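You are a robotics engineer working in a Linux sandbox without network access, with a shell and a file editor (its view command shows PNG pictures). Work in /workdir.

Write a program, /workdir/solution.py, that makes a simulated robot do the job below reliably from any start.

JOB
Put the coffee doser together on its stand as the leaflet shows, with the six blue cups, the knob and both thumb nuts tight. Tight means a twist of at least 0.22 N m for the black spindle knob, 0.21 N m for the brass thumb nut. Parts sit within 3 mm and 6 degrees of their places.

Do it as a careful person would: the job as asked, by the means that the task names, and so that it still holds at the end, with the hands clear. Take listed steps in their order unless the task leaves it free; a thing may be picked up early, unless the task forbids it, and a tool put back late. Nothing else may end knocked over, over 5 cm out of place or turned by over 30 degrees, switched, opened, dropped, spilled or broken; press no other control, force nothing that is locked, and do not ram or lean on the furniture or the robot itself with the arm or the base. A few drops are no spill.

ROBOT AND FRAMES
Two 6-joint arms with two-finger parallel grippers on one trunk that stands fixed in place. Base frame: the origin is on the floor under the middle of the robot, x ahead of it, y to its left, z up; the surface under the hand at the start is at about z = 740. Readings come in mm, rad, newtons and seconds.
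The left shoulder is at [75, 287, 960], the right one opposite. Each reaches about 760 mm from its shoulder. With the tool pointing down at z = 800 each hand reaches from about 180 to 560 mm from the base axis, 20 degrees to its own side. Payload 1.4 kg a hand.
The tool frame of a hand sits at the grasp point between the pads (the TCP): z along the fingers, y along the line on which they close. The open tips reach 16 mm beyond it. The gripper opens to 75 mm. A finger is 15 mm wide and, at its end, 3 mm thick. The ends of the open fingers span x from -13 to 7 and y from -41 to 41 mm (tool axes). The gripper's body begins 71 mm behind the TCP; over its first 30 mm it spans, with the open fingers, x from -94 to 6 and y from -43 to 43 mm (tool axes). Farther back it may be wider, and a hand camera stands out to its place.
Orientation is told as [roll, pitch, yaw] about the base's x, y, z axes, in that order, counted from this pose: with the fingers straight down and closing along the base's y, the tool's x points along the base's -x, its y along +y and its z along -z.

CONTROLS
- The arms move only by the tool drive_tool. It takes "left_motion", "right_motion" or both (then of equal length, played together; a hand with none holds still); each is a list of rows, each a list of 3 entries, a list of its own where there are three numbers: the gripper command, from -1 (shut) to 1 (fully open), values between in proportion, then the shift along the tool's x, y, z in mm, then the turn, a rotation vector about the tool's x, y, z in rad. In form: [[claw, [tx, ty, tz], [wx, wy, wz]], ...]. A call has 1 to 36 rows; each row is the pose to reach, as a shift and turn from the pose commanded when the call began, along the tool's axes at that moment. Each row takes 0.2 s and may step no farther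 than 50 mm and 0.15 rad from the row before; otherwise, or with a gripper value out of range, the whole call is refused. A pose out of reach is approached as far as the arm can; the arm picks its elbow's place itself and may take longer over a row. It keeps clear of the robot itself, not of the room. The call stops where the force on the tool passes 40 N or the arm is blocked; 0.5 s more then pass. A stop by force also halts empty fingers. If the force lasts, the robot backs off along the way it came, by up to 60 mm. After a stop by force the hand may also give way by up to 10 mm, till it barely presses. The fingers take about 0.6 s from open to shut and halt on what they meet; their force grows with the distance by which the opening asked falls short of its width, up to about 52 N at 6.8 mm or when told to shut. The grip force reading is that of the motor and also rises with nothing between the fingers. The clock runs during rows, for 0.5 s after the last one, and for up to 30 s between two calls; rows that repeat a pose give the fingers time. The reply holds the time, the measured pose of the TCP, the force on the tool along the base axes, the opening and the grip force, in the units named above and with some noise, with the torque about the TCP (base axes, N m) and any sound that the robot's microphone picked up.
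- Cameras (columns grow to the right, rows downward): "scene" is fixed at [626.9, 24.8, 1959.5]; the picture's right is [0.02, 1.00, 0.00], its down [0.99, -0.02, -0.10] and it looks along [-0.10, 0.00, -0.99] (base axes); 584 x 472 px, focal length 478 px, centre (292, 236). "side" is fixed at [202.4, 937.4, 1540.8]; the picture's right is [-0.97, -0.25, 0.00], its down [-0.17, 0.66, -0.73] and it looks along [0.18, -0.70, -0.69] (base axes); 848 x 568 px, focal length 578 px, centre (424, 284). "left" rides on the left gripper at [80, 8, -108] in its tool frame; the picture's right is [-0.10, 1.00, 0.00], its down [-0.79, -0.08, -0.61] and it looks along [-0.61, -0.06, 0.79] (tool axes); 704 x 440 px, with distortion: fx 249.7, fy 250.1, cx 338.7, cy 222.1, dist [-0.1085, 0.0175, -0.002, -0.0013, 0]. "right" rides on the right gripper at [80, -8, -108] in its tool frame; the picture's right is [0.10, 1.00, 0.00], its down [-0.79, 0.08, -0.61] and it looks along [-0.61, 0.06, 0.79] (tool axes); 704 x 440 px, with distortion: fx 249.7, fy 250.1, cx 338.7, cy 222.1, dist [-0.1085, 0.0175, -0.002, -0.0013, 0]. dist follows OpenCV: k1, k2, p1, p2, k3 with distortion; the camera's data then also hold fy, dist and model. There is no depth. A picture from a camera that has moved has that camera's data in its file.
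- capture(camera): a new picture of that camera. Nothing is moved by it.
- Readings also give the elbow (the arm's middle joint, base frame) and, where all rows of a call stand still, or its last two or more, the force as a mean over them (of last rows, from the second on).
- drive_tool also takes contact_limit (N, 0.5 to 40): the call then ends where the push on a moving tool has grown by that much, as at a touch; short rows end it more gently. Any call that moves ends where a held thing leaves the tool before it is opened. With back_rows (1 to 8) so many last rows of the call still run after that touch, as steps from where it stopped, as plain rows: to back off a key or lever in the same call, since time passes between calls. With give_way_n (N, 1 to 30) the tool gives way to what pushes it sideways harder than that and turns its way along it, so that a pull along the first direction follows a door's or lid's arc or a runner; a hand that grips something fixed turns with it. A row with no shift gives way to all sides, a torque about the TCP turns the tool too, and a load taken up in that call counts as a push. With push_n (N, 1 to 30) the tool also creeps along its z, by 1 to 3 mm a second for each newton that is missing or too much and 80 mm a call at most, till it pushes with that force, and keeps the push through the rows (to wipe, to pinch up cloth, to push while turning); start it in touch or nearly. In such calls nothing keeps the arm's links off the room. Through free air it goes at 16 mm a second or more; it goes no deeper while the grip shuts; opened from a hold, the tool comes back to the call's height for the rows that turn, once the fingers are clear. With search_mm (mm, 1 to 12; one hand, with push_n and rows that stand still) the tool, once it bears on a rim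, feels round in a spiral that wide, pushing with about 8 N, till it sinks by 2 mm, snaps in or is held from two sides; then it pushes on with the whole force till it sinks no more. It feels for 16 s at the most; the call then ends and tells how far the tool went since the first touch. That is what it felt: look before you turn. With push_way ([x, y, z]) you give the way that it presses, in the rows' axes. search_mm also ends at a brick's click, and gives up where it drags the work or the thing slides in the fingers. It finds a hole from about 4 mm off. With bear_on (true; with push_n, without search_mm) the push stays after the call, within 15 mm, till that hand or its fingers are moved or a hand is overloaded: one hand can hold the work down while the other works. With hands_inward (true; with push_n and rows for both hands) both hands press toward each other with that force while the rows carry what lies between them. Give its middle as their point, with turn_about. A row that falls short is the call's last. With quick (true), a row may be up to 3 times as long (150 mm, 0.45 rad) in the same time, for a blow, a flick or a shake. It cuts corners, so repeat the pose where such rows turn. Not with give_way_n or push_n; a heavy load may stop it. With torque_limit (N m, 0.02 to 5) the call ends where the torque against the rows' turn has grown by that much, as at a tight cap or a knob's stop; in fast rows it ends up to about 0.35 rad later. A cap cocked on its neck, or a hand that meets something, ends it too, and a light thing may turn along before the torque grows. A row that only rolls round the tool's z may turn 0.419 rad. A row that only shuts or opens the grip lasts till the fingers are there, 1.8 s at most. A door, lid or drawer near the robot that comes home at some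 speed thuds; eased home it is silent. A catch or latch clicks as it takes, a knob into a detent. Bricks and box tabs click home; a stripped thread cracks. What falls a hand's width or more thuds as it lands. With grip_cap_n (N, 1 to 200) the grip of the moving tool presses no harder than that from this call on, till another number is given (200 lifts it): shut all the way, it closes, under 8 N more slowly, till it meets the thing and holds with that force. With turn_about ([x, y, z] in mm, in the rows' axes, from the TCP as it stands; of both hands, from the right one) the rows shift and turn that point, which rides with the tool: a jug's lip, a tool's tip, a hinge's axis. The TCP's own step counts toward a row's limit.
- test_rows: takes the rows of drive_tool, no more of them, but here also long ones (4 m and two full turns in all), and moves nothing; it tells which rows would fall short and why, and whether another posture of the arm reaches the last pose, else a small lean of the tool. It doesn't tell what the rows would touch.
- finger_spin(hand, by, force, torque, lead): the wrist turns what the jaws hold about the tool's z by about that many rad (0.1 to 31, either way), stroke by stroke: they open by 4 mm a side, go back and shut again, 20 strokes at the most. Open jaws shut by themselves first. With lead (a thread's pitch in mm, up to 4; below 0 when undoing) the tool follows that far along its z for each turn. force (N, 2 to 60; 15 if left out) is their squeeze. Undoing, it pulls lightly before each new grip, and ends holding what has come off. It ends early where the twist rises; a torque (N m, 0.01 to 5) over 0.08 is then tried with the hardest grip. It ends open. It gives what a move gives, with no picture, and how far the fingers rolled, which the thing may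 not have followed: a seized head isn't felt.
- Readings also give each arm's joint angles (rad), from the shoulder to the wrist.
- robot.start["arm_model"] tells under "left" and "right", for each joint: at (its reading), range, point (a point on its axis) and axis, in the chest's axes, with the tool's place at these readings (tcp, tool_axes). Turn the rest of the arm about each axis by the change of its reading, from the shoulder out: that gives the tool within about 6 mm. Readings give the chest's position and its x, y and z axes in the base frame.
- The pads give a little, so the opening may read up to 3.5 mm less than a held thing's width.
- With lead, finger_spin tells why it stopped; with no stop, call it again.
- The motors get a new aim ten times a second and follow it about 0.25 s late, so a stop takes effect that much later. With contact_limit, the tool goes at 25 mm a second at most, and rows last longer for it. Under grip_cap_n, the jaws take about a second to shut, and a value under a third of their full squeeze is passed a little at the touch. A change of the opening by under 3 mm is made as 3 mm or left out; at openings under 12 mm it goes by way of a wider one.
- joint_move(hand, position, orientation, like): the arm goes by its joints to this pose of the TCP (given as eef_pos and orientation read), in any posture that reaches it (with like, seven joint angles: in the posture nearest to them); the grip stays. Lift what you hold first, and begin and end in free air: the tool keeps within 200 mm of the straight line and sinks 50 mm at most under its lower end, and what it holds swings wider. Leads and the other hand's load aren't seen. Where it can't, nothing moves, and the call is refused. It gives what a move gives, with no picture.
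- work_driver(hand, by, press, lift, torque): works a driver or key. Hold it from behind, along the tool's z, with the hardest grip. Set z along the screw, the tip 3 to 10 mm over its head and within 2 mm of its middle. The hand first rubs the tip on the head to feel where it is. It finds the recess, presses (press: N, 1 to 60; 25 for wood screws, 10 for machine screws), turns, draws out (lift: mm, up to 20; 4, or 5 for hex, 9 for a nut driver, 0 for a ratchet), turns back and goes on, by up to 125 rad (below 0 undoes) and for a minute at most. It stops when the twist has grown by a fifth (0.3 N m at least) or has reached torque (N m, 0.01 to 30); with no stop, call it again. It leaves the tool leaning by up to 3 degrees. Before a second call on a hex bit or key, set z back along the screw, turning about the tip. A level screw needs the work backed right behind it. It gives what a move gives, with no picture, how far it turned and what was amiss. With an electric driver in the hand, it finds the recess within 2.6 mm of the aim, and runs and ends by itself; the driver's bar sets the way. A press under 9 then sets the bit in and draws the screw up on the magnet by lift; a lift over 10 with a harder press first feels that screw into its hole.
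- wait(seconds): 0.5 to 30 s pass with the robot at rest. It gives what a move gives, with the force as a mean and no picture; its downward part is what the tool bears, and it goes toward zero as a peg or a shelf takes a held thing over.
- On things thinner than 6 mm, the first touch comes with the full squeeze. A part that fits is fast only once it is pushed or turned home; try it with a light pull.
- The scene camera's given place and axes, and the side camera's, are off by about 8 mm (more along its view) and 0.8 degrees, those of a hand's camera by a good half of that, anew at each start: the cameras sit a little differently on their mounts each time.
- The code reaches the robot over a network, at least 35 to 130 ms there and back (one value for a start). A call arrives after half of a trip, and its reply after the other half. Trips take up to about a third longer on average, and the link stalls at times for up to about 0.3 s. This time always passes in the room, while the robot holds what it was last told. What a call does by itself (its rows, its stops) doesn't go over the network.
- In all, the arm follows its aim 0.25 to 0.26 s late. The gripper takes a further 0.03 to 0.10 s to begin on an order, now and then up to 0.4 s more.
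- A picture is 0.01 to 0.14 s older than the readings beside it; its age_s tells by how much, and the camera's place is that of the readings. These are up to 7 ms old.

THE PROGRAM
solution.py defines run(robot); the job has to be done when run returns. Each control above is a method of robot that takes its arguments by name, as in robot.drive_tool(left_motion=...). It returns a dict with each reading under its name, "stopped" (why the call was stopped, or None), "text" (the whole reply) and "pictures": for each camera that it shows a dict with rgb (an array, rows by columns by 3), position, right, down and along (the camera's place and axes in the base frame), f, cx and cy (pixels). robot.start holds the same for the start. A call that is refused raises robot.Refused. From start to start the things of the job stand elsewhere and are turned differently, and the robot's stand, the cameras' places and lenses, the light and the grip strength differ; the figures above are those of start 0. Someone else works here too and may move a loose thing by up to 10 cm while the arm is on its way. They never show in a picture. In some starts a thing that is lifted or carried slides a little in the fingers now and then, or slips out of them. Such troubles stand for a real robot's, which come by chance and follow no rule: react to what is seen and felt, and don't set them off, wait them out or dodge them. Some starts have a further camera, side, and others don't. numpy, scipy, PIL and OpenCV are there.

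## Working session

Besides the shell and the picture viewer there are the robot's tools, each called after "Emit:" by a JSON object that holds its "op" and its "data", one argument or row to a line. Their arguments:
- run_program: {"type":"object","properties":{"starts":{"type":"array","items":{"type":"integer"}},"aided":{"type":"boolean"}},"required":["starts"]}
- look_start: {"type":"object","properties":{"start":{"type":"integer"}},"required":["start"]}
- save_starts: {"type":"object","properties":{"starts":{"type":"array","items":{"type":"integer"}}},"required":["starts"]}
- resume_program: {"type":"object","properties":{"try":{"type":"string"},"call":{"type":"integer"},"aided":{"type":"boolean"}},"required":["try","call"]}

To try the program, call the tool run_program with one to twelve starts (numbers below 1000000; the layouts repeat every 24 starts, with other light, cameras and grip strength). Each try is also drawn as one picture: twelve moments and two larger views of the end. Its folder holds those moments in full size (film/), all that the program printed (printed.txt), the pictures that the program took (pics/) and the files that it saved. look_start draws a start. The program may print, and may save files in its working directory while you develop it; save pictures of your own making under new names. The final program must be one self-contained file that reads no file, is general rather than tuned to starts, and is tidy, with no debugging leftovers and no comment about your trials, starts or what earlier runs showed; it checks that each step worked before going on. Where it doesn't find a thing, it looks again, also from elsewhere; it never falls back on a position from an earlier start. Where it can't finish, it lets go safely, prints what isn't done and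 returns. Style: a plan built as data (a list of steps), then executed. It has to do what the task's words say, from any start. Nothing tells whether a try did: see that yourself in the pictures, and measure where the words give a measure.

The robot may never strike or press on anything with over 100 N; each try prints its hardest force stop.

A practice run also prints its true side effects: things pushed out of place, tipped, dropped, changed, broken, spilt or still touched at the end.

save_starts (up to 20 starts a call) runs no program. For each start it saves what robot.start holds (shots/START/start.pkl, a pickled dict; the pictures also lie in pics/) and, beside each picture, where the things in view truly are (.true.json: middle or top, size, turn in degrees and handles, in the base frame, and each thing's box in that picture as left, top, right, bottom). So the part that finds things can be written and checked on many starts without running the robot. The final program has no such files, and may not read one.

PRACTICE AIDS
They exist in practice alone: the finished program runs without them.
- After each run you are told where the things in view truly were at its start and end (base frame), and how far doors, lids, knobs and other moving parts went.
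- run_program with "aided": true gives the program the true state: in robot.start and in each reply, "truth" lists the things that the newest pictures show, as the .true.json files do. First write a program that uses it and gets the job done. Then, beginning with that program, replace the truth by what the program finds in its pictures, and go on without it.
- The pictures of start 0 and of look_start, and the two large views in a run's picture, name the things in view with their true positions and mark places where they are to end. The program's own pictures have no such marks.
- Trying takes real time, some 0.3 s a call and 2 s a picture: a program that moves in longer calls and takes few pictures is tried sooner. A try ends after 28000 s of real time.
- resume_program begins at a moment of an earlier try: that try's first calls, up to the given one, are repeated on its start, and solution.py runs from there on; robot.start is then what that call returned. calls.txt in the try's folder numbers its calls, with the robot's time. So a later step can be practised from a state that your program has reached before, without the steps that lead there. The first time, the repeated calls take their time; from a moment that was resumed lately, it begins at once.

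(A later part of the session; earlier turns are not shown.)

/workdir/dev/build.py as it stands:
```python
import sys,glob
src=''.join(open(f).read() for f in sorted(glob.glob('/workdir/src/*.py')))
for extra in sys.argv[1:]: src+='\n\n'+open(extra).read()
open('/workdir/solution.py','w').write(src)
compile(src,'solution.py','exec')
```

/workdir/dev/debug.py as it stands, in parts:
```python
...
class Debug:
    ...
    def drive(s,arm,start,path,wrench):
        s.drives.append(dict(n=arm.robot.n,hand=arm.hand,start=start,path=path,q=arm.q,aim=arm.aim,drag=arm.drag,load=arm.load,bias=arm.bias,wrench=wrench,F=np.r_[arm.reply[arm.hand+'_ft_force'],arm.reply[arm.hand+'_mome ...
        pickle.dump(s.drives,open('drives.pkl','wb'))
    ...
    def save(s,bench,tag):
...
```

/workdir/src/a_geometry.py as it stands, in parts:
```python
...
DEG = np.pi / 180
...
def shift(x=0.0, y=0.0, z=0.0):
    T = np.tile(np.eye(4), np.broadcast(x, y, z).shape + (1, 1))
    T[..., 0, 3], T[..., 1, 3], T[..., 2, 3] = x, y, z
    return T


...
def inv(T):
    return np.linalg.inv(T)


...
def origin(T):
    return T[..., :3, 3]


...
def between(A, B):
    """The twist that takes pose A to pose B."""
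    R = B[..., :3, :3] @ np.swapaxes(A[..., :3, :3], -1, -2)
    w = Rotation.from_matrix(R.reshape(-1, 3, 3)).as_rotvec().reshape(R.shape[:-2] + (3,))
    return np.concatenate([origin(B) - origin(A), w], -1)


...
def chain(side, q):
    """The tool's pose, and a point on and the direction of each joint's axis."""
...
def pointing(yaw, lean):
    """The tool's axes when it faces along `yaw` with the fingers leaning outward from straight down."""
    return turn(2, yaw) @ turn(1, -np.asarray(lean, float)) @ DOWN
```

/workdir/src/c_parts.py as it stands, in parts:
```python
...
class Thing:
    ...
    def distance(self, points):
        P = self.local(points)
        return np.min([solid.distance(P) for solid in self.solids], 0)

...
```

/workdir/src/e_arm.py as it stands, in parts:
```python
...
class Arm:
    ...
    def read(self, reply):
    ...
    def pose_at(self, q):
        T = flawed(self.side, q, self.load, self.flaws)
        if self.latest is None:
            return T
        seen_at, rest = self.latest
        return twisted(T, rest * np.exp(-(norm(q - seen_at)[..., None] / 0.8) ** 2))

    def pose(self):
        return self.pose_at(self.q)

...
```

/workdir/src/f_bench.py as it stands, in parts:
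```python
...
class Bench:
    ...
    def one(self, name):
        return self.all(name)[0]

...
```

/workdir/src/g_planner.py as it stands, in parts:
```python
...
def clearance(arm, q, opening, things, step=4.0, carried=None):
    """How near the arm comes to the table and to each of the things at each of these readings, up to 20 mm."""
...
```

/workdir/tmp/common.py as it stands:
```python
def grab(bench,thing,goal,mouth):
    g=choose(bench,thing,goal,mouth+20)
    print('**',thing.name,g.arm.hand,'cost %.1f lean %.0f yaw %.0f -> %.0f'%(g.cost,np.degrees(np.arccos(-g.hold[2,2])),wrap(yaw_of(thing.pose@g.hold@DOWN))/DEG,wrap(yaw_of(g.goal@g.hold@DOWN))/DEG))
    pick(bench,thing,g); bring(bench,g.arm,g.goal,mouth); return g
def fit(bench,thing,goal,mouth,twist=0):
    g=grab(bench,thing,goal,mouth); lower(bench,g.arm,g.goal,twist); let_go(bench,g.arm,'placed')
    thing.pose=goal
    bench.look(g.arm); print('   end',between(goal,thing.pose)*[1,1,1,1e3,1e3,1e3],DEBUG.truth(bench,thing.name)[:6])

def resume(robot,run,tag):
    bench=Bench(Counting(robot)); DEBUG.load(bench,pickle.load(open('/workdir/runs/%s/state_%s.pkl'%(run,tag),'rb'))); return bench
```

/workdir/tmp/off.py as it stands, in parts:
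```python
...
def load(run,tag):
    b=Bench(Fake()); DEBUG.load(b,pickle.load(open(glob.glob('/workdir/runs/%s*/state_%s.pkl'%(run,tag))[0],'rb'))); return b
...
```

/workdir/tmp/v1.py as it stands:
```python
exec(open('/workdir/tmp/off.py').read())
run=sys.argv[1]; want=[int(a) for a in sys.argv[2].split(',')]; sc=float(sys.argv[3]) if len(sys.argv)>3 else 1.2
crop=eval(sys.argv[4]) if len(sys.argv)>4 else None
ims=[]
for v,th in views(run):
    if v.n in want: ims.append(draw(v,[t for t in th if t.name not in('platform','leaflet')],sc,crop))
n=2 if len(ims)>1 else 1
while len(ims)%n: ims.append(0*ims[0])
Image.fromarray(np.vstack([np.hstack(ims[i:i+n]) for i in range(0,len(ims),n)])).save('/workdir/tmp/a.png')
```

```bash
cd /workdir; sed -n 263,372p runs/028_start211/log.txt | cut -c1-230; sed -n 508,526p runs/028_start211/log.txt | cut -c1-230; sed -n 572,584p runs/028_start211/log.txt | cut -c1-230
```

```text
** pick knob [221.  148.6 740. ] right cost 1.7 lean 30 yaw 90 -> 50 [-0.  -4.7 22.3] to [417.1 102.2 861. ] tilt 0 t 658
   route lacks -0.10073406430237775
   look#327 r d [ 0.8  0.3 -0.1] [-0.  -1.3 -2.4] sta0.61 pla0.78 dis0.68 rot0.71 cup0.74 kno0.53 spa0.72 cup0.73
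   [328 drive_tool] right hand out of reach, approached as far as the arm can: row 2 (row 2: the arm would meet the robot's body; short by 6.0 mm and 0.0 rad)
   look#329 r d [ 0.4  0.5 -0.1] [1.5 0.1 0.3] sta0.56 pla0.77 dis0.67 rot0.72 cup0.75 kno0.53 spa0.67 cup0.69
   [331 drive_tool] right hand out of reach, approached as far as the arm can: row 1 (row 1: the arm would meet the robot's body; short by 18.0 mm and 0.105 rad)
   [332 drive_tool] right hand out of reach, approached as far as the arm can: row 1 (row 1: the arm would meet the robot's body; short by 12.0 mm and 0.035 rad)
   settle [  1.7  11.1  -1.5   6.3 -13.    0.9]
   gap 38.6 53.4
   look#334 r d [1.1 1.1 0.6] [-2.9 -1.4  1.3] sta0.67 pla0.68 rot0.63 kno0.62
   hold [  0.  -11.    1.3   7.3  21.3  -0.7]
   look#337 r d [-0.5  0.5  0.9] [1.2 4.2 8.5] sta0.61 pla0.70 dis0.73 rot0.50 cup0.70 cup0.77 cup0.78 cup0.77 cup0.81 kno0.70 spa0.68 spa0.70 cup0.73
   look#339 r d [ 1.2 -1.2  0.1] [-2.7 -0.5 -4.4] sta0.62 pla0.74 dis0.73 rot0.48 cup0.71 cup0.76 cup0.78 cup0.76 cup0.81 kno0.70 spa0.70 spa0.71 cup0.72
   slid [ 0.1 -0.3 -0.1 10.6  0.7 -0.2]
   look#341 r d [ 0.8 -0.1 -0.2] [0.  0.8 0.4] sta0.62 dis0.74 cup0.73 cup0.77 cup0.77 cup0.78 kno0.70 spa0.67 cup0.79
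   stuck 0 [  1.9 -15.9 132.9  82.1 -59.1 -17.2] [0. 0.] [1.6, 0.7, -0.2] 38.4
   look#344 r d [ 0.2 -0.6  1.2] [ 1.3 -2.   3.1] sta0.66 pla0.56 dis0.74 rot0.56 cup0.75 cup0.79 kno0.69 spa0.67 cup0.75
   stuck 1 [-24.6 -46.  206.1  14.2 -12.8 -15.7] [-0.8  1.2] [-2.2, -3.2, -2.4] 38.4
   at 2 [-29.3 -53.8 212.9  17.9  -4.8 -17.1] [1.8 0.8] [1.5, 0.7, 0.3] 38.4
   at 3 [-28.9 -51.2 213.3  19.9  -6.4 -17.9] [1.3 2.5] [1.0, 0.5, 0.5] 38.4
   look#352 r d [ 0.3 -0.4  0.5] [ 0.3 -0.2  1.3] sta0.63 pla0.76 dis0.74 rot0.63 cup0.79 kno0.69 cup0.74
   stuck 4 [-30.5 -54.7 217.6  24.4 -10.7 -14.8] [ 0.  -0.5] [0.1, -0.2, -0.3] 38.4
   at 5 [-29.5 -54.  215.   20.9  -6.1 -17.2] [3.1 2.2] [-2.2, -3.7, -3.8] 38.4
   at 6 [-30.6 -52.  214.4  20.6  -5.9 -15.6] [-0.4  1.7] [-1.1, -2.5, -1.6] 38.4
   look#361 r d [ 0.3 -0.4  0.4] [ 0.1 -0.   0.3] sta0.65 pla0.59 dis0.74 rot0.64 cup0.79 kno0.68
   stuck 7 [-29.2 -56.4 219.4  27.  -15.3 -20.1] [ 1.5 -0.8] [-0.6, 0.4, 1.0] 38.4
   at 8 [-29.7 -52.9 211.2  16.   -7.2 -17.7] [2.7 3.9] [1.4, 1.4, 1.0] 38.4
   at 9 [-30.1 -53.1 210.5  15.   -2.3 -16. ] [-1.4 -0.7] [1.1, -0.5, -0.7] 38.2
   at 10 [-26.8 -52.2 212.8  24.6  -8.2 -15.2] [3.6 1.1] [1.0, 0.7, 0.8] 38.2
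   at 11 [-31.7 -52.2 215.6  22.5  -7.9 -17.3] [0.4 3.4] [2.0, 0.7, 1.5] 38.2
   at 12 [-30.2 -55.  215.6  22.7  -8.6 -16.5] [-0.2 -2.2] [1.3, 1.3, 1.5] 38.2
   at 13 [-27.3 -50.2 208.8  21.2  -5.5 -16.5] [4.3 3.9] [0.9, 0.7, 1.3] 38.2
   look#382 r d [ 0.1 -0.1  0.1] [0.8 1.7 1. ] sta0.65 pla0.57 dis0.74 rot0.47 cup0.77 kno0.68
   stuck 14 [-33.  -53.9 218.6  27.9 -16.3 -15.7] [-2.   0.7] [1.9, 0.6, 1.3] 38.2
   at 15 [-30.  -56.8 211.4  19.   -7.  -19.3] [ 2.8 -0.9] [-1.5, -1.5, -2.6] 38.2
   look#388 r d [ 0.2  0.  -0.3] [-0.4  1.1 -0.6] sta0.66 pla0.74 dis0.75 rot0.68 cup0.74 cup0.75 kno0.69 spa0.67 cup0.76
   stuck 16 [-27.1 -48.4 205.9  25.5 -12.  -20.4] [2.2 5. ] [-0.4, -2.0, -0.9] 38.2
   look#392 r d [ 0.3 -0.1  0.3] [-0.1 -0.9  0.1] sta0.65 pla0.69 dis0.74 rot0.66 cup0.69 kno0.67 cup0.74
   stuck 17 [-33.1 -56.3 210.5  16.   -5.6 -13.4] [-2.  -2.3] [-1.2, -2.1, -1.9] 38.0
Trouble: the knob does not go in
   look#400 r d [0. 0. 0.] [0. 0. 0.] kno0.65
   look#402 r d [0. 0. 0.] [0. 0. 0.] kno0.64
   slid [ -0.1   0.    0.2 -10.2  -1.2   0.7]
   down [  9.7  -2.9   9.5  57.9 -53.   -3.2]
   look#407 r d [ 0.   0.2 -0.4] [1.  1.4 0.6] kno0.55
** pick knob [ 459.2 -523.6  740. ] right cost 0.6 lean 30 yaw -30 -> 50 [-0.  -4.7 22.3] to [417.1 102.2 861. ] tilt 0 t 997
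   look#415 r d [ 0.  -0.1 -0.2] [-0.2 -0.1 -0.2] kno0.57
   look#417 r d [-0.1 -0.2  0.5] [-1.4 -1.4 -0.6] kno0.16
   settle [-0.3  0.5 -0.6 -1.9 10.1  2.7]
   gap 38.6 54.0
   look#420 r d [0. 0. 0.] [0. 0. 0.] kno0.51
   hold [-0.1  0.4  0.5  8.   4.2 -3.7]
   look#423 r d [ 0.3 -0.5  0.5] [0.5 0.9 2.4] sta0.65 pla0.79 dis0.70 rot0.50 cup0.73 cup0.73 cup0.76 cup0.77 cup0.77 kno0.55 spa0.72 cup0.76
   look#425 r d [-0.5 -0.1  0.2] [1.  0.8 0.8] sta0.64 pla0.77 dis0.69 rot0.48 cup0.73 cup0.75 cup0.77 cup0.63 cup0.72 kno0.55 spa0.75 cup0.71
   slid [ -0.3   0.2   0.   -2.9 -10.7  -0.1]
   at 0 [ -7.9   7.9   7.6 -11.7 -17.5  15.6] [0. 0.] [-0.6, -0.9, 1.7] 38.6
   look#428 r d [ 0.4  0.2 -0.3] [ 0.8 -1.5 -0.6] sta0.60 pla0.75 dis0.68 rot0.49 cup0.72 cup0.73 cup0.76 cup0.73 kno0.53 spa0.74 cup0.68 cup0.73
   stuck 0 [ -5.5  10.1   7.6   1.2 -21.   15.3] [0. 0.] [0.6, 1.7, 2.8] 38.6
   look#431 r d [ 0.1 -0.1 -0.3] [-1.5 -1.7 -1.2] sta0.61 pla0.78 dis0.69 rot0.51 cup0.73 cup0.75 cup0.76 cup0.66 cup0.78 kno0.51 spa0.73 cup0.69
   stuck 1 [ -2.3  10.8   7.7  10.5 -32.7  14. ] [ 1.2 -1.2] [2.8, 3.3, 3.8] 38.6
   at 2 [ -1.9   8.2   7.5  -0.1 -31.9  11.1] [ 1.8 -1.6] [1.6, 3.1, 3.6] 38.6
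   look#437 r d [-0.   0.1 -0.1] [2.  0.7 0.1] sta0.61 pla0.76 dis0.68 rot0.49 cup0.72 cup0.74 cup0.76 cup0.67 cup0.76 kno0.50 spa0.73 cup0.73
   stuck 3 [ -1.1  11.2   7.8   6.6 -32.4  10.2] [1.2 0.1] [1.9, 3.5, 4.3] 38.6
   look#440 r d [-0.1 -0.1  0.1] [-1.2  0.8 -0.9] sta0.62 pla0.76 dis0.70 rot0.48 cup0.71 cup0.75 cup0.77 cup0.74 cup0.72 kno0.51 spa0.74 cup0.70
   stuck 4 [ -3.8   7.6   7.5   6.5 -35.4  13.8] [-0.2 -2.9] [0.0, 1.0, 2.0] 38.6
   at 5 [ -2.2   8.6   7.2 -10.7 -31.2   8.8] [ 3.1 -0.1] [0.1, 1.6, 1.9] 38.6
   look#446 r d [ 0.   0.3 -0.1] [ 0.6 -1.2  1.9] sta0.62 pla0.77 dis0.69 rot0.48 cup0.74 cup0.75 cup0.76 cup0.74 cup0.76 kno0.51 spa0.74 cup0.71
   stuck 6 [ -3.5   9.7   7.5   0.2 -31.8  14.2] [-0.4 -0.8] [1.5, 2.2, 3.3] 38.6
   look#449 r d [-0.3  0.   0.1] [ 0.6  0.1 -1.8] sta0.63 pla0.77 dis0.69 rot0.50 cup0.72 cup0.75 cup0.76 cup0.73 cup0.74 kno0.50 spa0.74 cup0.71
   stuck 7 [ -2.1   8.5   7.6   5.9 -39.8  13. ] [ 1.5 -3.2] [1.8, 3.0, 3.6] 38.6
   look#453 r d [ 0.2 -0.1 -0.2] [0.1 0.1 0.6] sta0.62 pla0.75 dis0.69 rot0.54 cup0.73 cup0.75 cup0.75 cup0.66 cup0.77 kno0.52 spa0.74 cup0.70
   stuck 8 [ -2.   11.2   7.6  -5.2 -28.4  14.5] [2.6 1.5] [-0.2, 2.5, 3.8] 38.6
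   look#456 r d [-0.1  0.2 -0.1] [-0.6  1.5  0.5] sta0.66 pla0.78 dis0.70 rot0.55 cup0.75 cup0.76 cup0.78 cup0.71 cup0.74 kno0.53 spa0.76 cup0.70
   stuck 9 [ -5.6   6.8   7.4   2.1 -32.4  12.3] [-1.3 -3.2] [1.8, 3.7, 4.3] 38.6
   look#459 r d [ 0.  -0.1 -0. ] [-0.2 -2.2 -0.5] sta0.61 pla0.78 dis0.68 rot0.52 cup0.71 cup0.74 cup0.76 cup0.69 cup0.77 kno0.50 spa0.73 cup0.72
   stuck 10 [ -1.4   8.9   7.5  -2.8 -34.5   8.3] [ 3.6 -1.2] [1.1, 3.6, 4.0] 38.6
   look#463 r d [ 0.2 -0.2 -0.1] [ 0.  -0.1 -1.1] sta0.61 pla0.76 dis0.69 rot0.56 cup0.74 cup0.75 cup0.76 cup0.66 cup0.74 kno0.52 spa0.75 cup0.71
   stuck 11 [ -4.3   9.3   7.5  -6.2 -24.4  13.3] [0.3 1. ] [1.3, 1.2, 2.2] 38.6
   look#466 r d [-0.4  0.4 -0.2] [1.1 1.  1.2] sta0.62 pla0.77 dis0.69 rot0.57 cup0.73 cup0.75 cup0.76 cup0.75 cup0.73 kno0.49 spa0.75 cup0.71
   stuck 12 [ -4.5   8.3   7.6  13.9 -34.   14.6] [-0.  -4.6] [0.4, 2.2, 3.4] 38.6
   look#469 r d [-0.1 -0.3  0.3] [-0.7 -0.7 -0.4] sta0.63 pla0.80 dis0.70 rot0.59 cup0.70 cup0.75 cup0.76 cup0.69 cup0.79 kno0.53 spa0.74 cup0.72
   stuck 13 [ -1.2  11.8   7.6  -3.8 -28.3  12.7] [4.1 1.6] [0.6, 1.7, 3.3] 38.6
   look#473 r d [ 0.3 -0.2 -0.1] [0.4 0.1 1.5] sta0.66 pla0.78 dis0.69 rot0.54 cup0.74 cup0.74 cup0.77 cup0.68 cup0.75 kno0.52 spa0.76 cup0.69
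   stuck 14 [ -5.6   8.3   7.4   6.7 -33.9  12.8] [-2.  -1.9] [2.0, 3.8, 3.2] 38.6
   at 15 [ -2.2   4.7   7.6  -7.6 -28.5   9.1] [ 2.9 -3.3] [-0.1, 1.1, 1.8] 38.6
   at 16 [ -1.9  10.4   7.6  -3.5 -26.8   6.4] [2.1 2.7] [1.3, 2.8, 3.4] 38.6
   look#481 r d [-0.2  0.  -0.2] [0.9 1.1 0.1] sta0.66 pla0.77 dis0.68 rot0.52 cup0.74 cup0.76 cup0.76 cup0.74 kno0.55 spa0.76 cup0.71
   stuck 17 [ -6.1   5.6   7.5  -0.4 -34.5  13.2] [-1.9 -4.9] [-0.4, 0.7, 2.2] 38.6
Trouble: the knob does not go in
   look#487 r d [0. 0. 0.] [0. 0. 0.] kno0.58
   look#489 r d [0. 0. 0.] [0. 0. 0.] kno0.53
   slid [-0.  -0.3 -0.   5.7  4.5  0.1]
   down [  5.3   3.1   1.3 -24.9  -4.1  10.5]
   look#494 r d [-0.2 -0.3 -0.4] [ 0.1  2.  -1. ] kno0.55
** pick knob [ 452.5 -514.   740. ] right cost 0.6 lean 30 yaw -29 -> 50 [-0.  -4.7 22.3] to [417.1 102.2 861. ] tilt 0 t 1188
   look#502 r d [ 0.1 -0.   0.1] [-0.5 -0.5  0.2] kno0.55
   look#504 r d [-0.   0.1 -0.4] [0.4 0.9 0.1] kno0.54
   settle [  0.5  -0.3   2.   11.1 -10.4   3.1]
   gap 39.5 53.9
   look#509 r d [0. 0. 0.] [0. 0. 0.] kno0.55
   hold [ -0.4  -0.7  -2.2  -3.7 -14.8  -2.4]
   look#512 r d [ 0.1 -0.4 -0.6] [ 0.8 -0.8  1.6] sta0.62 pla0.78 dis0.70 rot0.62 cup0.72 cup0.75 cup0.77 cup0.71 cup0.77 kno0.59 spa0.75 cup0.76
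   look#514 r d [-0.4  0.1  0. ] [ 0.1 -0.7 -0.2] sta0.62 pla0.73 dis0.69 rot0.51 cup0.75 cup0.74 cup0.77 cup0.73 cup0.73 kno0.60 spa0.75 cup0.71
   slid [-0.2 -0.2 -0.1  8.8 -9.1  0. ]
   at 0 [-0.6  1.4  2.5  3.  -3.  -1.9] [0. 0.] [-0.4, -1.1, 1.5] 39.5
   look#519 r d [ 0.9 -1.  -0.5] [-1.3  1.2 -3.5] sta0.60 pla0.82 dis0.71 rot0.63 cup0.73 cup0.75 cup0.77 cup0.80 kno0.48 spa0.63 spa0.73 cup0.75
   end [ 0.3  0.3  2.4 -0.9 -0.7  0. ] True [([418.0, 105.0, 875.0], -169.0, 0)]
== state s13 call 519 t 1220.0
** stroke left cost 5.4 lean 16 [  30. -100.] t 1220.0
   look#523 l d [-0.  -0.8  0.1] [-0.9 -1.1  5.8] sta0.67 pla0.69 dis0.77 rot0.51 cup0.73 cup0.75 cup0.68 cup0.78 cup0.77 kno0.49 spa0.81 spa0.79 cup0.83
** pick nut [199.1 -98.  740. ] left cost 6.1 lean 47 yaw -160 -> -40 [ 6.7  2.4 17.1] to [469.6   5.4 861. ] tilt 0 t 1920
   route lacks -11.556725036807364
   look#698 l d [ 0.1 -0.2 -0.4] [ 4.9 -0.3  0.7] nut0.63
   look#700 l d [-0.3 -0.1  0.9] [ 1.3 -2.6 -0.9] nut0.54
   settle [ 0.5  0.6 -1.5  1.6  2.6  1.6]
   gap 26.2 53.9
   look#703 l d [ 0.  -0.   0.7] [ 1.5 -2.7 -0.2] nut0.57
   hold [-1.   0.7  0.7 -2.4 -4.  -1.5]
   route lacks -6.787607461875194
   slide 0.6023374101009953 0.6405645866413463 [  4.1  -5.   -1.2 -16.8  -6.3 -10.6]
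   look#706 l d [-0.4  0.2 -0.1] [ 1.1  1.7 -1.1] sta0.54 dis0.72 bri0.71 cup0.44 kno0.31 nut0.61 spa0.80
   slide 0.5513331938307009 0.6501687305545246 [ 10.5 -10.   -4.9 108.5 120.4 -13.4]
   look#708 l d [ 0.5 -0.8  0.1] [ 0.8 -0.9  1.1] sta0.47 dis0.73 bri0.71 cup0.38 cup0.80 kno0.38 nut0.55 spa0.77
   slid [ 0.5  0.2 -0.1  4.  11.2 -0.1]
   at 0 [ 1.   1.4  5.9 -0.6  1.   4.7] [0. 0.] [-0.3, -0.7, 1.6] 26.2
   at 0 [ 0.9  0.2  1.5  1.6 -0.1 -2. ] [0. 0.] [0.0, 0.3, 2.8] 26.2
   look#714 l d [-0.6 -0.  -0.6] [2.7 2.7 1.1] sta0.57 dis0.71 bri0.70 cup0.57 kno0.55 nut0.67 spa0.85
   end [ 0.3 -0.2  1.1  0.1  1.6 -0. ] True [([470.0, 8.0, 870.0], -149.0, 0)]
== state s18 call 714 t 1958.9
== state s19 call 774 t 2266.7
** pick hopper [525.3  17.8 740. ] left cost 0.6 lean 30 yaw -41 -> -20 [21.9 32.6 83.3] to [469.1 102.4 842. ] tilt 0 t 2267
   look#777 l d [-0.1  0.  -0.1] [-0.9  0.5 -1.9] dis0.76 bri0.76 cup0.69 cup0.52 nut0.68 hop0.55
   look#779 l d [ 0.1 -0.4 -0.4] [ 0.6 -1.7  2.2] dis0.67 bri0.62 cup0.56 cup0.53 nut0.63 hop0.60
   settle [ 0.2 -0.8  1.7  3.1  2.9 -4.6]
   gap 3.8 54.0
   slide 0.5454107594412262 0.711130053367434 [  3.5   0.4  -0.6   5.    6.1 -19.6]
   look#782 l d [ 0.1 -0.2  0.3] [ 0.4 -1.9 -1.3] dis0.40 bri0.59 cup0.56 cup0.57 nut0.62 hop0.53
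   hold [ 0.6  1.2 -1.7 -9.8  0.5  4.7]
   route lacks -12.33086105630698
Trouble: the left arm has no free way
   route lacks -12.037166764322865
Trouble: the left arm has no free way
```

```bash
cd /workdir; python3 -c "
from PIL import Image,ImageDraw
import glob
fs=sorted(glob.glob('runs/028_start202/pics/*scene.png'))[4:16]
W=Image.new('RGB',(4*450,3*420))
for i,f in enumerate(fs):
    im=Image.open(f).convert('RGB').crop((70,100,295,310)).resize((450,420),Image.LANCZOS); ImageDraw.Draw(im).text((5,5),f[-13:],fill='yellow'); W.paste(im,((i%4)*450,(i//4)*420))
W.save('tmp/a.png')"; grep -n capture runs/028_start202/calls.txt | sed -n 30,75p | cut -c1-100
```

```text
83:83 190.0 s capture
85:85 195.6 s capture
87:87 199.3 s capture
92:92 203.9 s capture
95:95 210.8 s capture
97:97 213.4 s capture
112:112 239.8 s capture
113:113 240.6 s capture
115:115 250.1 s capture
117:117 253.9 s capture
120:120 256.5 s capture
123:123 265.1 s capture
125:125 267.6 s capture
131:131 276.3 s capture
132:132 276.9 s capture
134:134 286.0 s capture
136:136 289.9 s capture
138:138 291.6 s capture
141:141 298.9 s capture
143:143 301.7 s capture
149:149 310.1 s capture
150:150 310.7 s capture
154:154 326.8 s capture
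156:156 330.5 s capture
158:158 332.0 s capture
161:161 340.6 s capture
163:163 343.1 s capture
166:166 347.3 s capture
168:168 349.8 s capture
174:174 358.2 s capture
175:175 358.9 s capture
177:177 367.2 s capture
184:184 378.0 s capture
185:185 378.8 s capture
187:187 385.9 s capture
189:189 389.7 s capture
193:193 393.2 s capture
196:196 403.0 s capture
198:198 405.5 s capture
205:205 415.7 s capture
206:206 416.6 s capture
208:208 424.0 s capture
210:210 427.8 s capture
212:212 429.4 s capture
215:215 435.9 s capture
217:217 438.5 s capture
```

View /workdir/tmp/a.png

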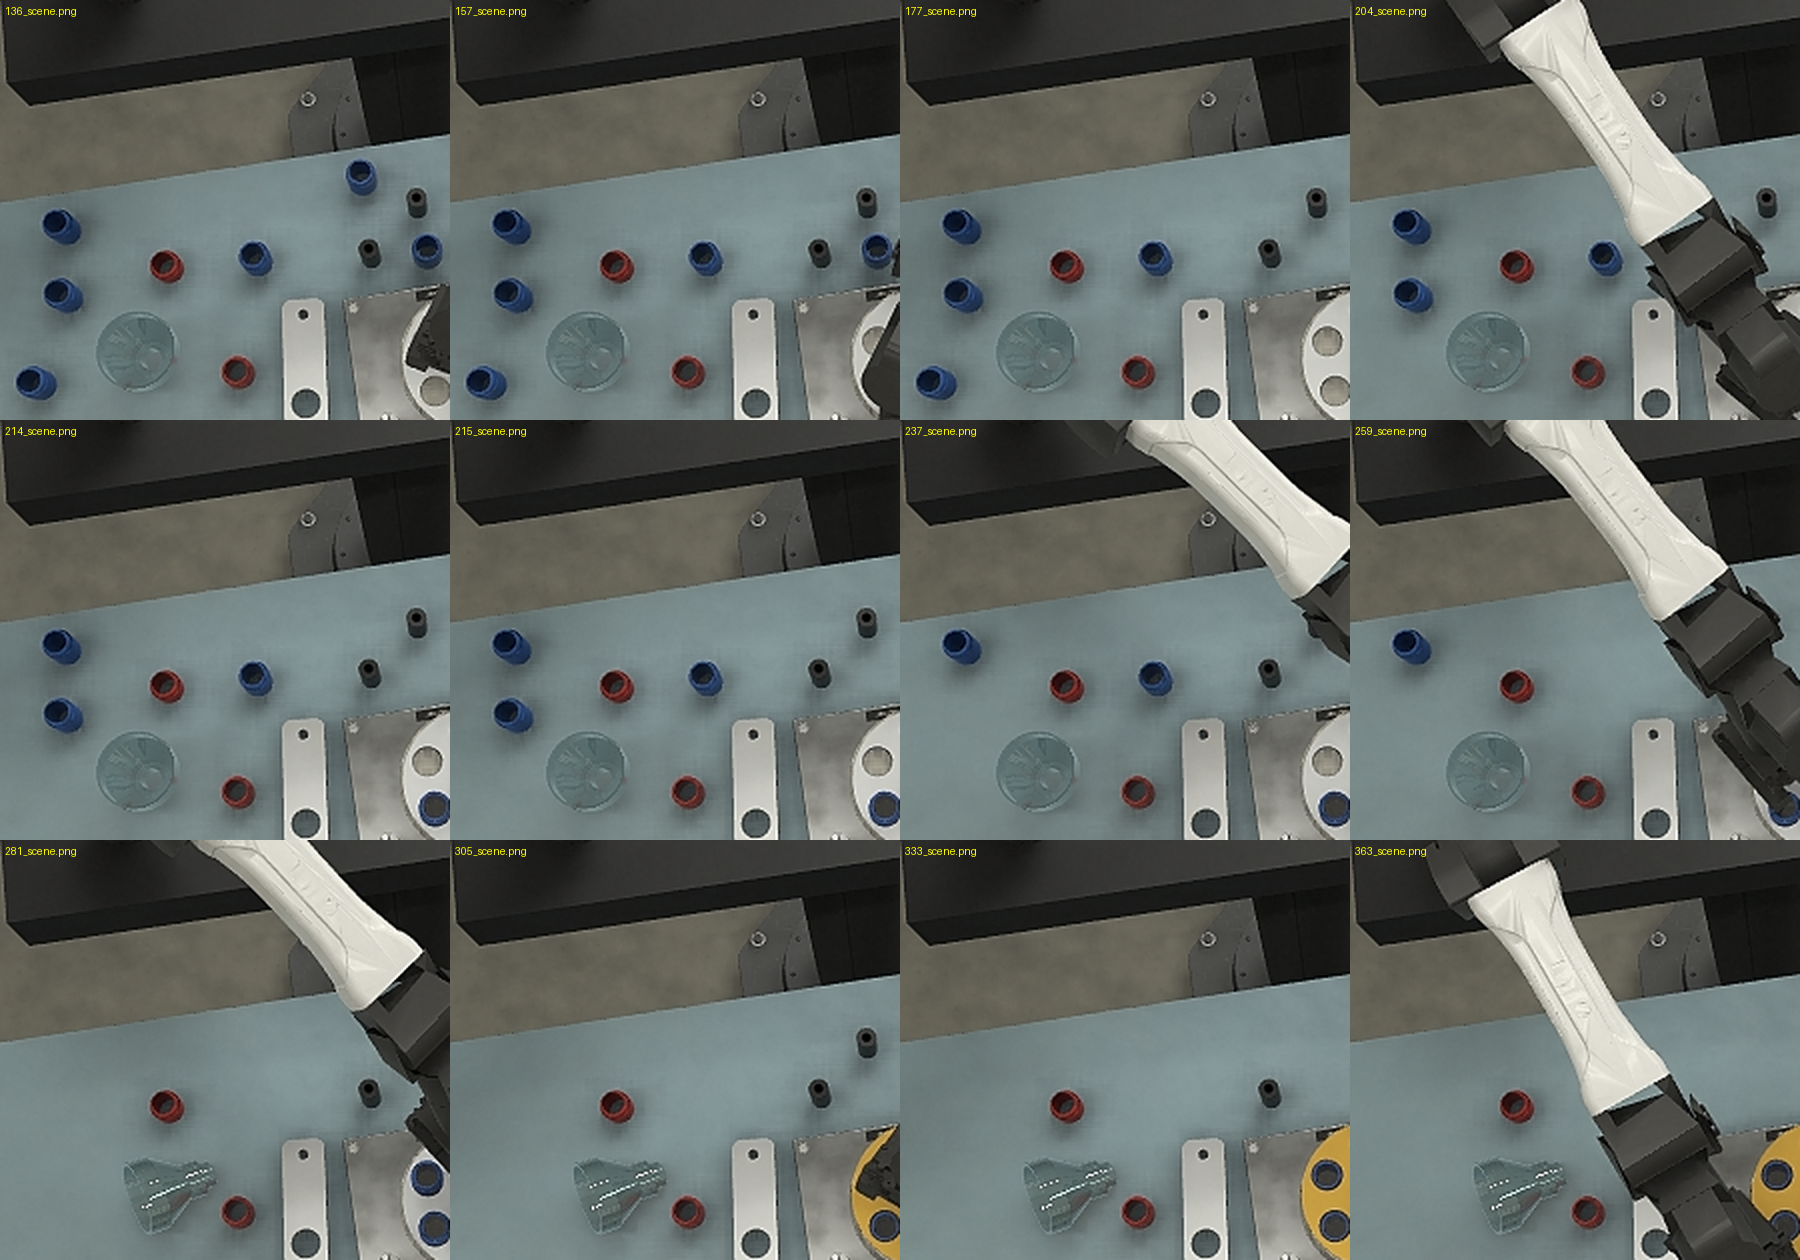

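```bash
cd /workdir; cat > tmp/q1.py <<'E'
exec(open('/workdir/tmp/off.py').read())
b=load('028_start202','s08'); D=pickle.load(open('runs/028_start202/drives.pkl','rb'))
hop=b.one('hopper'); print(origin(hop.pose))
arm=b.arms[1]
for d in D:
    if 224<=d['n']<=247:
        path=np.vstack([d['start'],d['path']]); dense=np.vstack([np.linspace(a,c,4)[:-1] for a,c in zip(path,path[1:])]+[path[-1:]])
        g=clearance(arm,dense,60,[hop],4.0)
        P=origin(arm.pose_at(path))
        print(d['n'],d['hand'],len(path),P[0],P[-1],'maxz',P[:,2].max(),'gap',g[:,1].min(), d['F'])
        if len(path)>12: print(np.c_[P,[hop.distance(p[None])[0] for p in P]])
E
python3 tmp/q1.py; sed -n 226,240p runs/028_start202/calls.txt; tail -5 runs/028_start202/printed.txt; ls runs/028_start202/film
```

```text
[ 448.46 -330.87  740.  ]
225 right 8 [478.93 -38.79 828.15] [478.77 -38.55 880.2 ] maxz 880.197401049846 gap 20.0 [-0.1   0.   -1.7   0.02 -0.06 -0.09]
228 right 20 [478.08 -38.43 875.65] [ 283.95 -411.71  829.55] maxz 887.526796788152 gap 20.0 [0.2  0.5  1.3  0.02 0.01 0.02]
[[ 478.08  -38.43  875.65  258.94]
 [ 481.8   -68.83  878.7   230.53]
 [ 483.13  -99.95  881.41  201.65]
 [ 481.81 -132.35  883.76  171.82]
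 [ 477.4  -166.23  885.68  141.14]
 [ 469.34 -201.31  887.    110.7 ]
 [ 457.22 -236.77  887.53   83.57]
 [ 440.95 -271.42  887.07   66.08]
 [ 420.91 -303.85  885.51   61.51]
 [ 398.03 -332.75  882.84   59.73]
 [ 373.67 -357.16  879.2    67.64]
 [ 349.42 -376.67  874.88   85.67]
 [ 326.79 -391.4   870.27  106.3 ]
 [ 306.99 -401.93  865.77  125.29]
 [ 290.81 -409.07  861.78  140.94]
 [ 284.33 -411.88  853.13  145.78]
 [ 284.48 -411.94  842.45  143.92]
 [ 284.31 -411.87  835.78  143.34]
 [ 284.11 -411.78  831.93  143.21]
 [ 283.95 -411.71  829.55  143.21]]
230 right 11 [ 282.76 -411.45  829.38] [ 283.17 -412.09  774.73] maxz 829.3768650883806 gap 20.0 [ 0.4   0.9   1.8   0.03  0.04 -0.04]
237 right 7 [ 283.58 -413.71  772.87] [ 283.44 -413.67  817.62] maxz 817.623598137196 gap 20.0 [-0.4   0.2  -2.7   0.01 -0.07  0.  ]
238 right 24 [ 283.59 -414.7   820.01] [453.41   6.6  853.03] maxz 914.8505788124597 gap 20.0 [ 0.3  -0.8   1.3  -0.05  0.06 -0.07]
[[ 283.59 -414.7   820.01  144.77]
 [ 286.16 -415.86  844.1   144.42]
 [ 285.87 -415.74  869.98  150.41]
 [ 288.96 -412.32  892.26  154.77]
 [ 311.96 -400.9   897.94  135.23]
 [ 335.84 -385.95  903.08  116.22]
 [ 360.22 -366.93  907.54  100.1 ]
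 [ 384.37 -343.41  911.12   90.66]
 [ 407.36 -315.25  913.61   89.69]
 [ 428.09 -282.69  914.85   91.65]
 [ 445.48 -246.43  914.77  101.  ]
 [ 458.7  -207.62  913.39  122.3 ]
 [ 467.27 -167.75  910.86  151.39]
 [ 471.25 -128.47  907.43  183.53]
 [ 471.18  -91.39  903.42  215.52]
 [ 468.    -57.86  899.19  245.31]
 [ 462.84  -28.86  895.08  271.62]
 [ 456.87   -4.89  891.35  293.71]
 [ 453.65    6.8   883.46  303.39]
 [ 453.82    6.92  871.97  301.47]
 [ 453.76    6.87  863.93  300.24]
 [ 453.63    6.76  858.67  299.48]
 [ 453.51    6.67  855.35  299.02]
 [ 453.41    6.6   853.03  298.71]]
240 right 5 [454.07   7.04 853.6 ] [453.38   6.48 839.15] maxz 853.5999270214768 gap 20.0 [ 0.    0.2   1.   -0.04  0.02 -0.07]
242 right 5 [453.53   6.88 840.51] [453.19   6.16 833.52] maxz 840.5137725074138 gap 20.0 [ 0.8   0.6   0.7  -0.04  0.03  0.  ]
243 right 5 [453.24   6.37 833.68] [453.19   6.16 826.7 ] maxz 833.6760681323133 gap 20.0 [-0.2   0.5   0.2  -0.05  0.01 -0.01]
244 right 2 [453.27   6.13 827.04] [453.27   6.13 827.04] maxz 827.0445331534496 gap 20.0 [-0.1  -0.4   1.2  -0.05  0.03 -0.01]
246 right 8 [453.13   6.29 826.92] [453.28   6.14 878.94] maxz 878.9391095574268 gap 20.0 [-0.8   1.2  -0.9   0.    0.03 -0.02]
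226 451.1 s capture
227 451.8 s capture
228 459.0 s drive_tool
229 459.1 s capture
230 462.6 s drive_tool
231 462.6 s capture
232 463.8 s drive_tool
233 464.8 s drive_tool
234 465.7 s drive_tool
235 467.5 s drive_tool
236 467.5 s capture
237 470.1 s drive_tool
238 475.7 s drive_tool
239 475.8 s capture
240 478.3 s drive_tool
Not done: screw down the nut
Not done: put on the hopper
Not done: put on the lid
END t 1534.8 calls 617 cpu 194.393848204

00_0s.png
01_140s.png
02_308s.png
03_563s.png
04_838s.png
05_1051s.png
06_1487s.png
07_1504s.png
08_1512s.png
09_1520s.png
10_1528s.png
11_1535s.png
```

```bash
cd /workdir; python3 tmp/v1.py 028_start202 226,229,231,236,239,241 1.2
```

```text
(no output)
```

View /workdir/tmp/a.png

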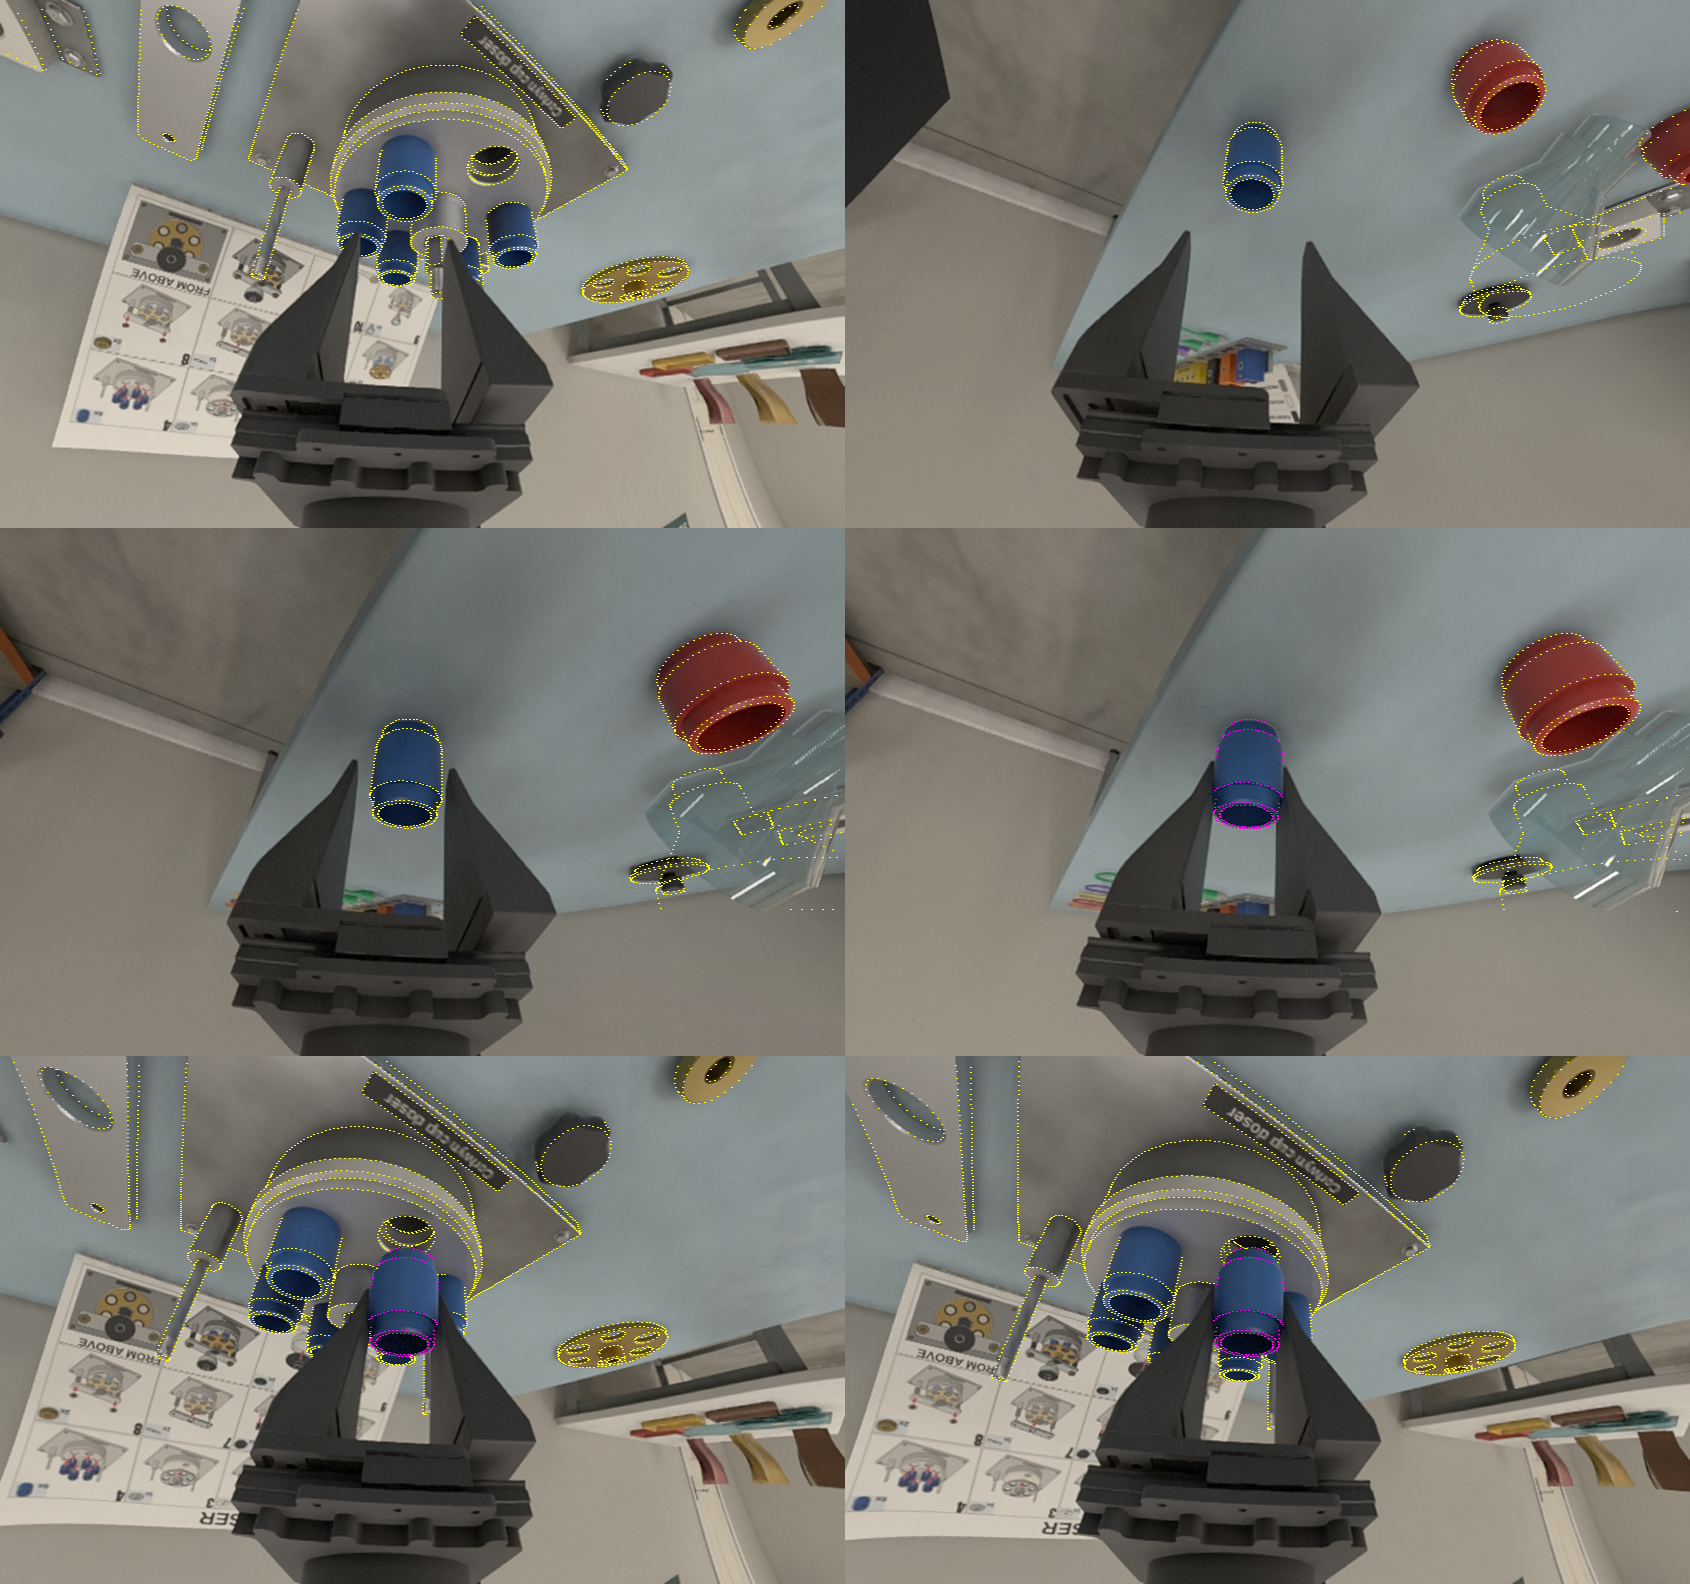

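```bash
cd /workdir; cat > tmp/t1.py <<'E'
exec(open('/workdir/tmp/common.py').read())
def run(robot):
    bench=resume(robot,'028_start202','s08'); arm=bench.arms[1]
    D=[d for d in pickle.load(open('/workdir/runs/028_start202/drives.pkl','rb')) if d['n']==228][0]
    arm.opening=56.8
    for i in range(0,len(D['path']),2):
        arm.drive(D['path'][i:i+2],rest=0)
        r=robot.capture(camera='scene'); robot.capture(camera='right')
        print(i,origin(arm.pose()),[(t['centre'],t['tilt']) for t in r['truth'] if 'hopper' in t['name']])
    T=chain(arm.side,arm.aim)[0]
    goals=[shift(x,148,790)@pointing(90*DEG,30*DEG) for x in range(300,150,-10)]
    rows=[[0.0,t[:3].tolist(),t[3:].tolist()] for t in between(np.eye(4),inv(T)@np.array(goals))]
    r=robot.test_rows(right_motion=rows); print({k:v for k,v in r.items() if k!='pictures'})
E
python3 dev/build.py dev/debug.py tmp/t1.py
```

```text
(no output)
```

Emit:
{"op": "resume_program", "data": {
  "try": "028_start202",
  "call": 227,
  "aided": true
}}

```text
start 202: the program ran to its end; ended at 463 s after 31 calls; force stops 0; side effects: none; picture: runs/029_start202/film.png
truly, at the start (base frame, mm): white wear plate middle [578.0, 257.0, 751.0], turned -77.0 degrees; cup rotor middle [373.0, 220.0, 758.0], turned -78.0 degrees; blue dosing cup middle [465.0, -458.0, 762.0], turned -150.0 degrees; blue dosing cup middle [366.0, -211.0, 762.0], turned -1.0 degrees; blue dosing cup middle [387.0, -25.0, 762.0], turned 138.0 degrees; blue dosing cup middle [297.0, -418.0, 762.0], turned -18.0 degrees; blue dosing cup middle [374.0, -422.0, 762.0], turned -27.0 degrees; blue dosing cup middle [292.0, -84.0, 762.0], turned -16.0 degrees; gold top disc middle [515.0, 399.0, 752.0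], turned -87.0 degrees; black spacer middle [331.0, -28.0, 762.0], turned -19.0 degrees; black spacer middle [380.0, -87.0, 762.0], turned -112.0 degrees; hopper bridge middle [529.0, -178.0, 746.0], turned -6.0 degrees; clear hopper middle [458.0, -334.0, 782.0], turned 95.0 degrees; hopper lid middle [672.0, -411.0, 755.0], turned 162.0 degrees; black spindle knob middle [392.0, 65.0, 751.0], turned 32.0 degrees; brass thumb nut middle [324.0, 81.0, 747.0], turned 110.0 degrees
truly, at the end (base frame, mm): white wear plate middle [518.0, 5.0, 796.0], turned -90.0 degrees; cup rotor middle [518.0, 5.0, 813.0], turned -90.0 degrees; blue dosing cup middle [544.0, -40.0, 817.0], turned -91.0 degrees; blue dosing cup middle [492.0, -40.0, 817.0], turned 9.0 degrees; blue dosing cup middle [543.0, 50.0, 817.0], turned 127.0 degrees; blue dosing cup middle [297.0, -418.0, 762.0], turned -18.0 degrees; blue dosing cup middle [491.0, 50.0, 817.0], turned 23.0 degrees; blue dosing cup middle [570.0, 5.0, 817.0], turned 36.0 degrees; gold top disc middle [515.0, 399.0, 752.0], turned -87.0 degrees; black spacer middle [331.0, -28.0, 762.0], turned -19.0 degrees; black spacer middle [380.0, -87.0, 762.0], turned -112.0 degrees; hopper bridge middle [529.0, -178.0, 746.0], turned -6.0 degrees; clear hopper middle [458.0, -334.0, 782.0], turned 95.0 degrees; hopper lid middle [672.0, -411.0, 755.0], turned 162.0 degrees; black spindle knob middle [392.0, 65.0, 751.0], turned 32.0 degrees; brass thumb nut middle [324.0, 81.0, 747.0], turned 110.0 degrees
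here)", 'right hand would fall short': "row 10, 11, 12, 13, 14, 15 (row 10: the arm would meet the robot's body; short by 9.0 mm and 0.0 rad; no clear posture reaches the last pose from here)", 'truth': [{'name': 'white wear plate', 'centre': [518.0, 5.0, 796.0], 'size': [156.0, 156.0, 22.0], 'yaw': -90.0, 'tilt': 0, 'foot_top_z': [785.0, 807.0]}, {'name': 'cup rotor', 'centre': [518.0, 5.0, 813.0], 'size': [148.0, 148.0, 36.0], 'yaw': -90.0, 'tilt': 0, 'foot_top_z': [795.0, 831.0]}, {'name': 'blue dosing cup', 'centre': [544.0, -40.0, 817.0], 'size': [33.0, 33.0, 44.0], 'yaw': -91.0, 'tilt': 0, 'foot_top_z': [795.0, 839.0]}, {'name': 'blue dosing cup', 'centre': [492.0, -40.0, 817.0], 'size': [33.0, 33.0, 44.0], 'yaw': 9.0, 'tilt': 0, 'foot_top_z': [795.0, 839.0]}, {'name': 'blue dosing cup', 'centre': [543.0, 50.0, 817.0], 'size': [33.0, 33.0, 44.0], 'yaw': 127.0, 'tilt': 0, 'foot_top_z': [795.0, 839.0]}, {'name': 'blue dosing cup', 'centre': [297.0, -418.0, 762.0], 'size': [33.0, 33.0, 44.0], 'yaw': -18.0, 'tilt': 0, 'foot_top_z': [740.0, 784.0]}, {'name': 'blue dosing cup', 'centre': [491.0, 50.0, 817.0], 'size': [33.0, 33.0, 44.0], 'yaw': 23.0, 'tilt': 0, 'foot_top_z': [795.0, 839.0]}, {'name': 'blue dosing cup', 'centre': [570.0, 5.0, 817.0], 'size': [33.0, 33.0, 44.0], 'yaw': 36.0, 'tilt': 0, 'foot_top_z': [795.0, 839.0]}, {'name': 'gold top disc', 'centre': [515.0, 399.0, 752.0], 'size': [148.0, 148.0, 24.0], 'yaw': -87.0, 'tilt': 0, 'foot_top_z': [740.0, 764.0]}, {'name': 'black spacer', 'centre': [331.0, -28.0, 762.0], 'size': [22.0, 22.0, 45.0], 'yaw': -19.0, 'tilt': 0, 'foot_top_z': [740.0, 785.0]}, {'name': 'black spacer', 'centre': [380.0, -87.0, 762.0], 'size': [22.0, 22.0, 45.0], 'yaw': -112.0, 'tilt': 0, 'foot_top_z': [740.0, 785.0]}, {'name': 'hopper bridge',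 'centre': [529.0, -178.0, 746.0], 'size': [228.0, 46.0, 12.0], 'yaw': -6.0, 'tilt': 0, 'foot_top_z': [740.0, 752.0]}, {'name': 'clear hopper', 'centre': [458.0, -334.0, 782.0], 'size': [81.0, 81.0, 84.0], 'yaw': 95.0, 'tilt': 0, 'foot_top_z': [740.0, 824.0]}, {'name': 'hopper lid', 'centre': [672.0, -411.0, 755.0], 'size': [84.0, 84.0, 31.0], 'yaw': 162.0, 'tilt': 0, 'foot_top_z': [740.0, 771.0]}, {'name': 'black spindle knob', 'centre': [392.0, 65.0, 751.0], 'size': [41.0, 41.0, 22.0], 'yaw': 32.0, 'tilt': 0, 'foot_top_z': [740.0, 762.0]}, {'name': 'brass thumb nut', 'centre': [324.0, 81.0, 747.0], 'size': [28.0, 28.0, 15.0], 'yaw': 110.0, 'tilt': 0, 'foot_top_z': [740.0, 755.0]}]}
```

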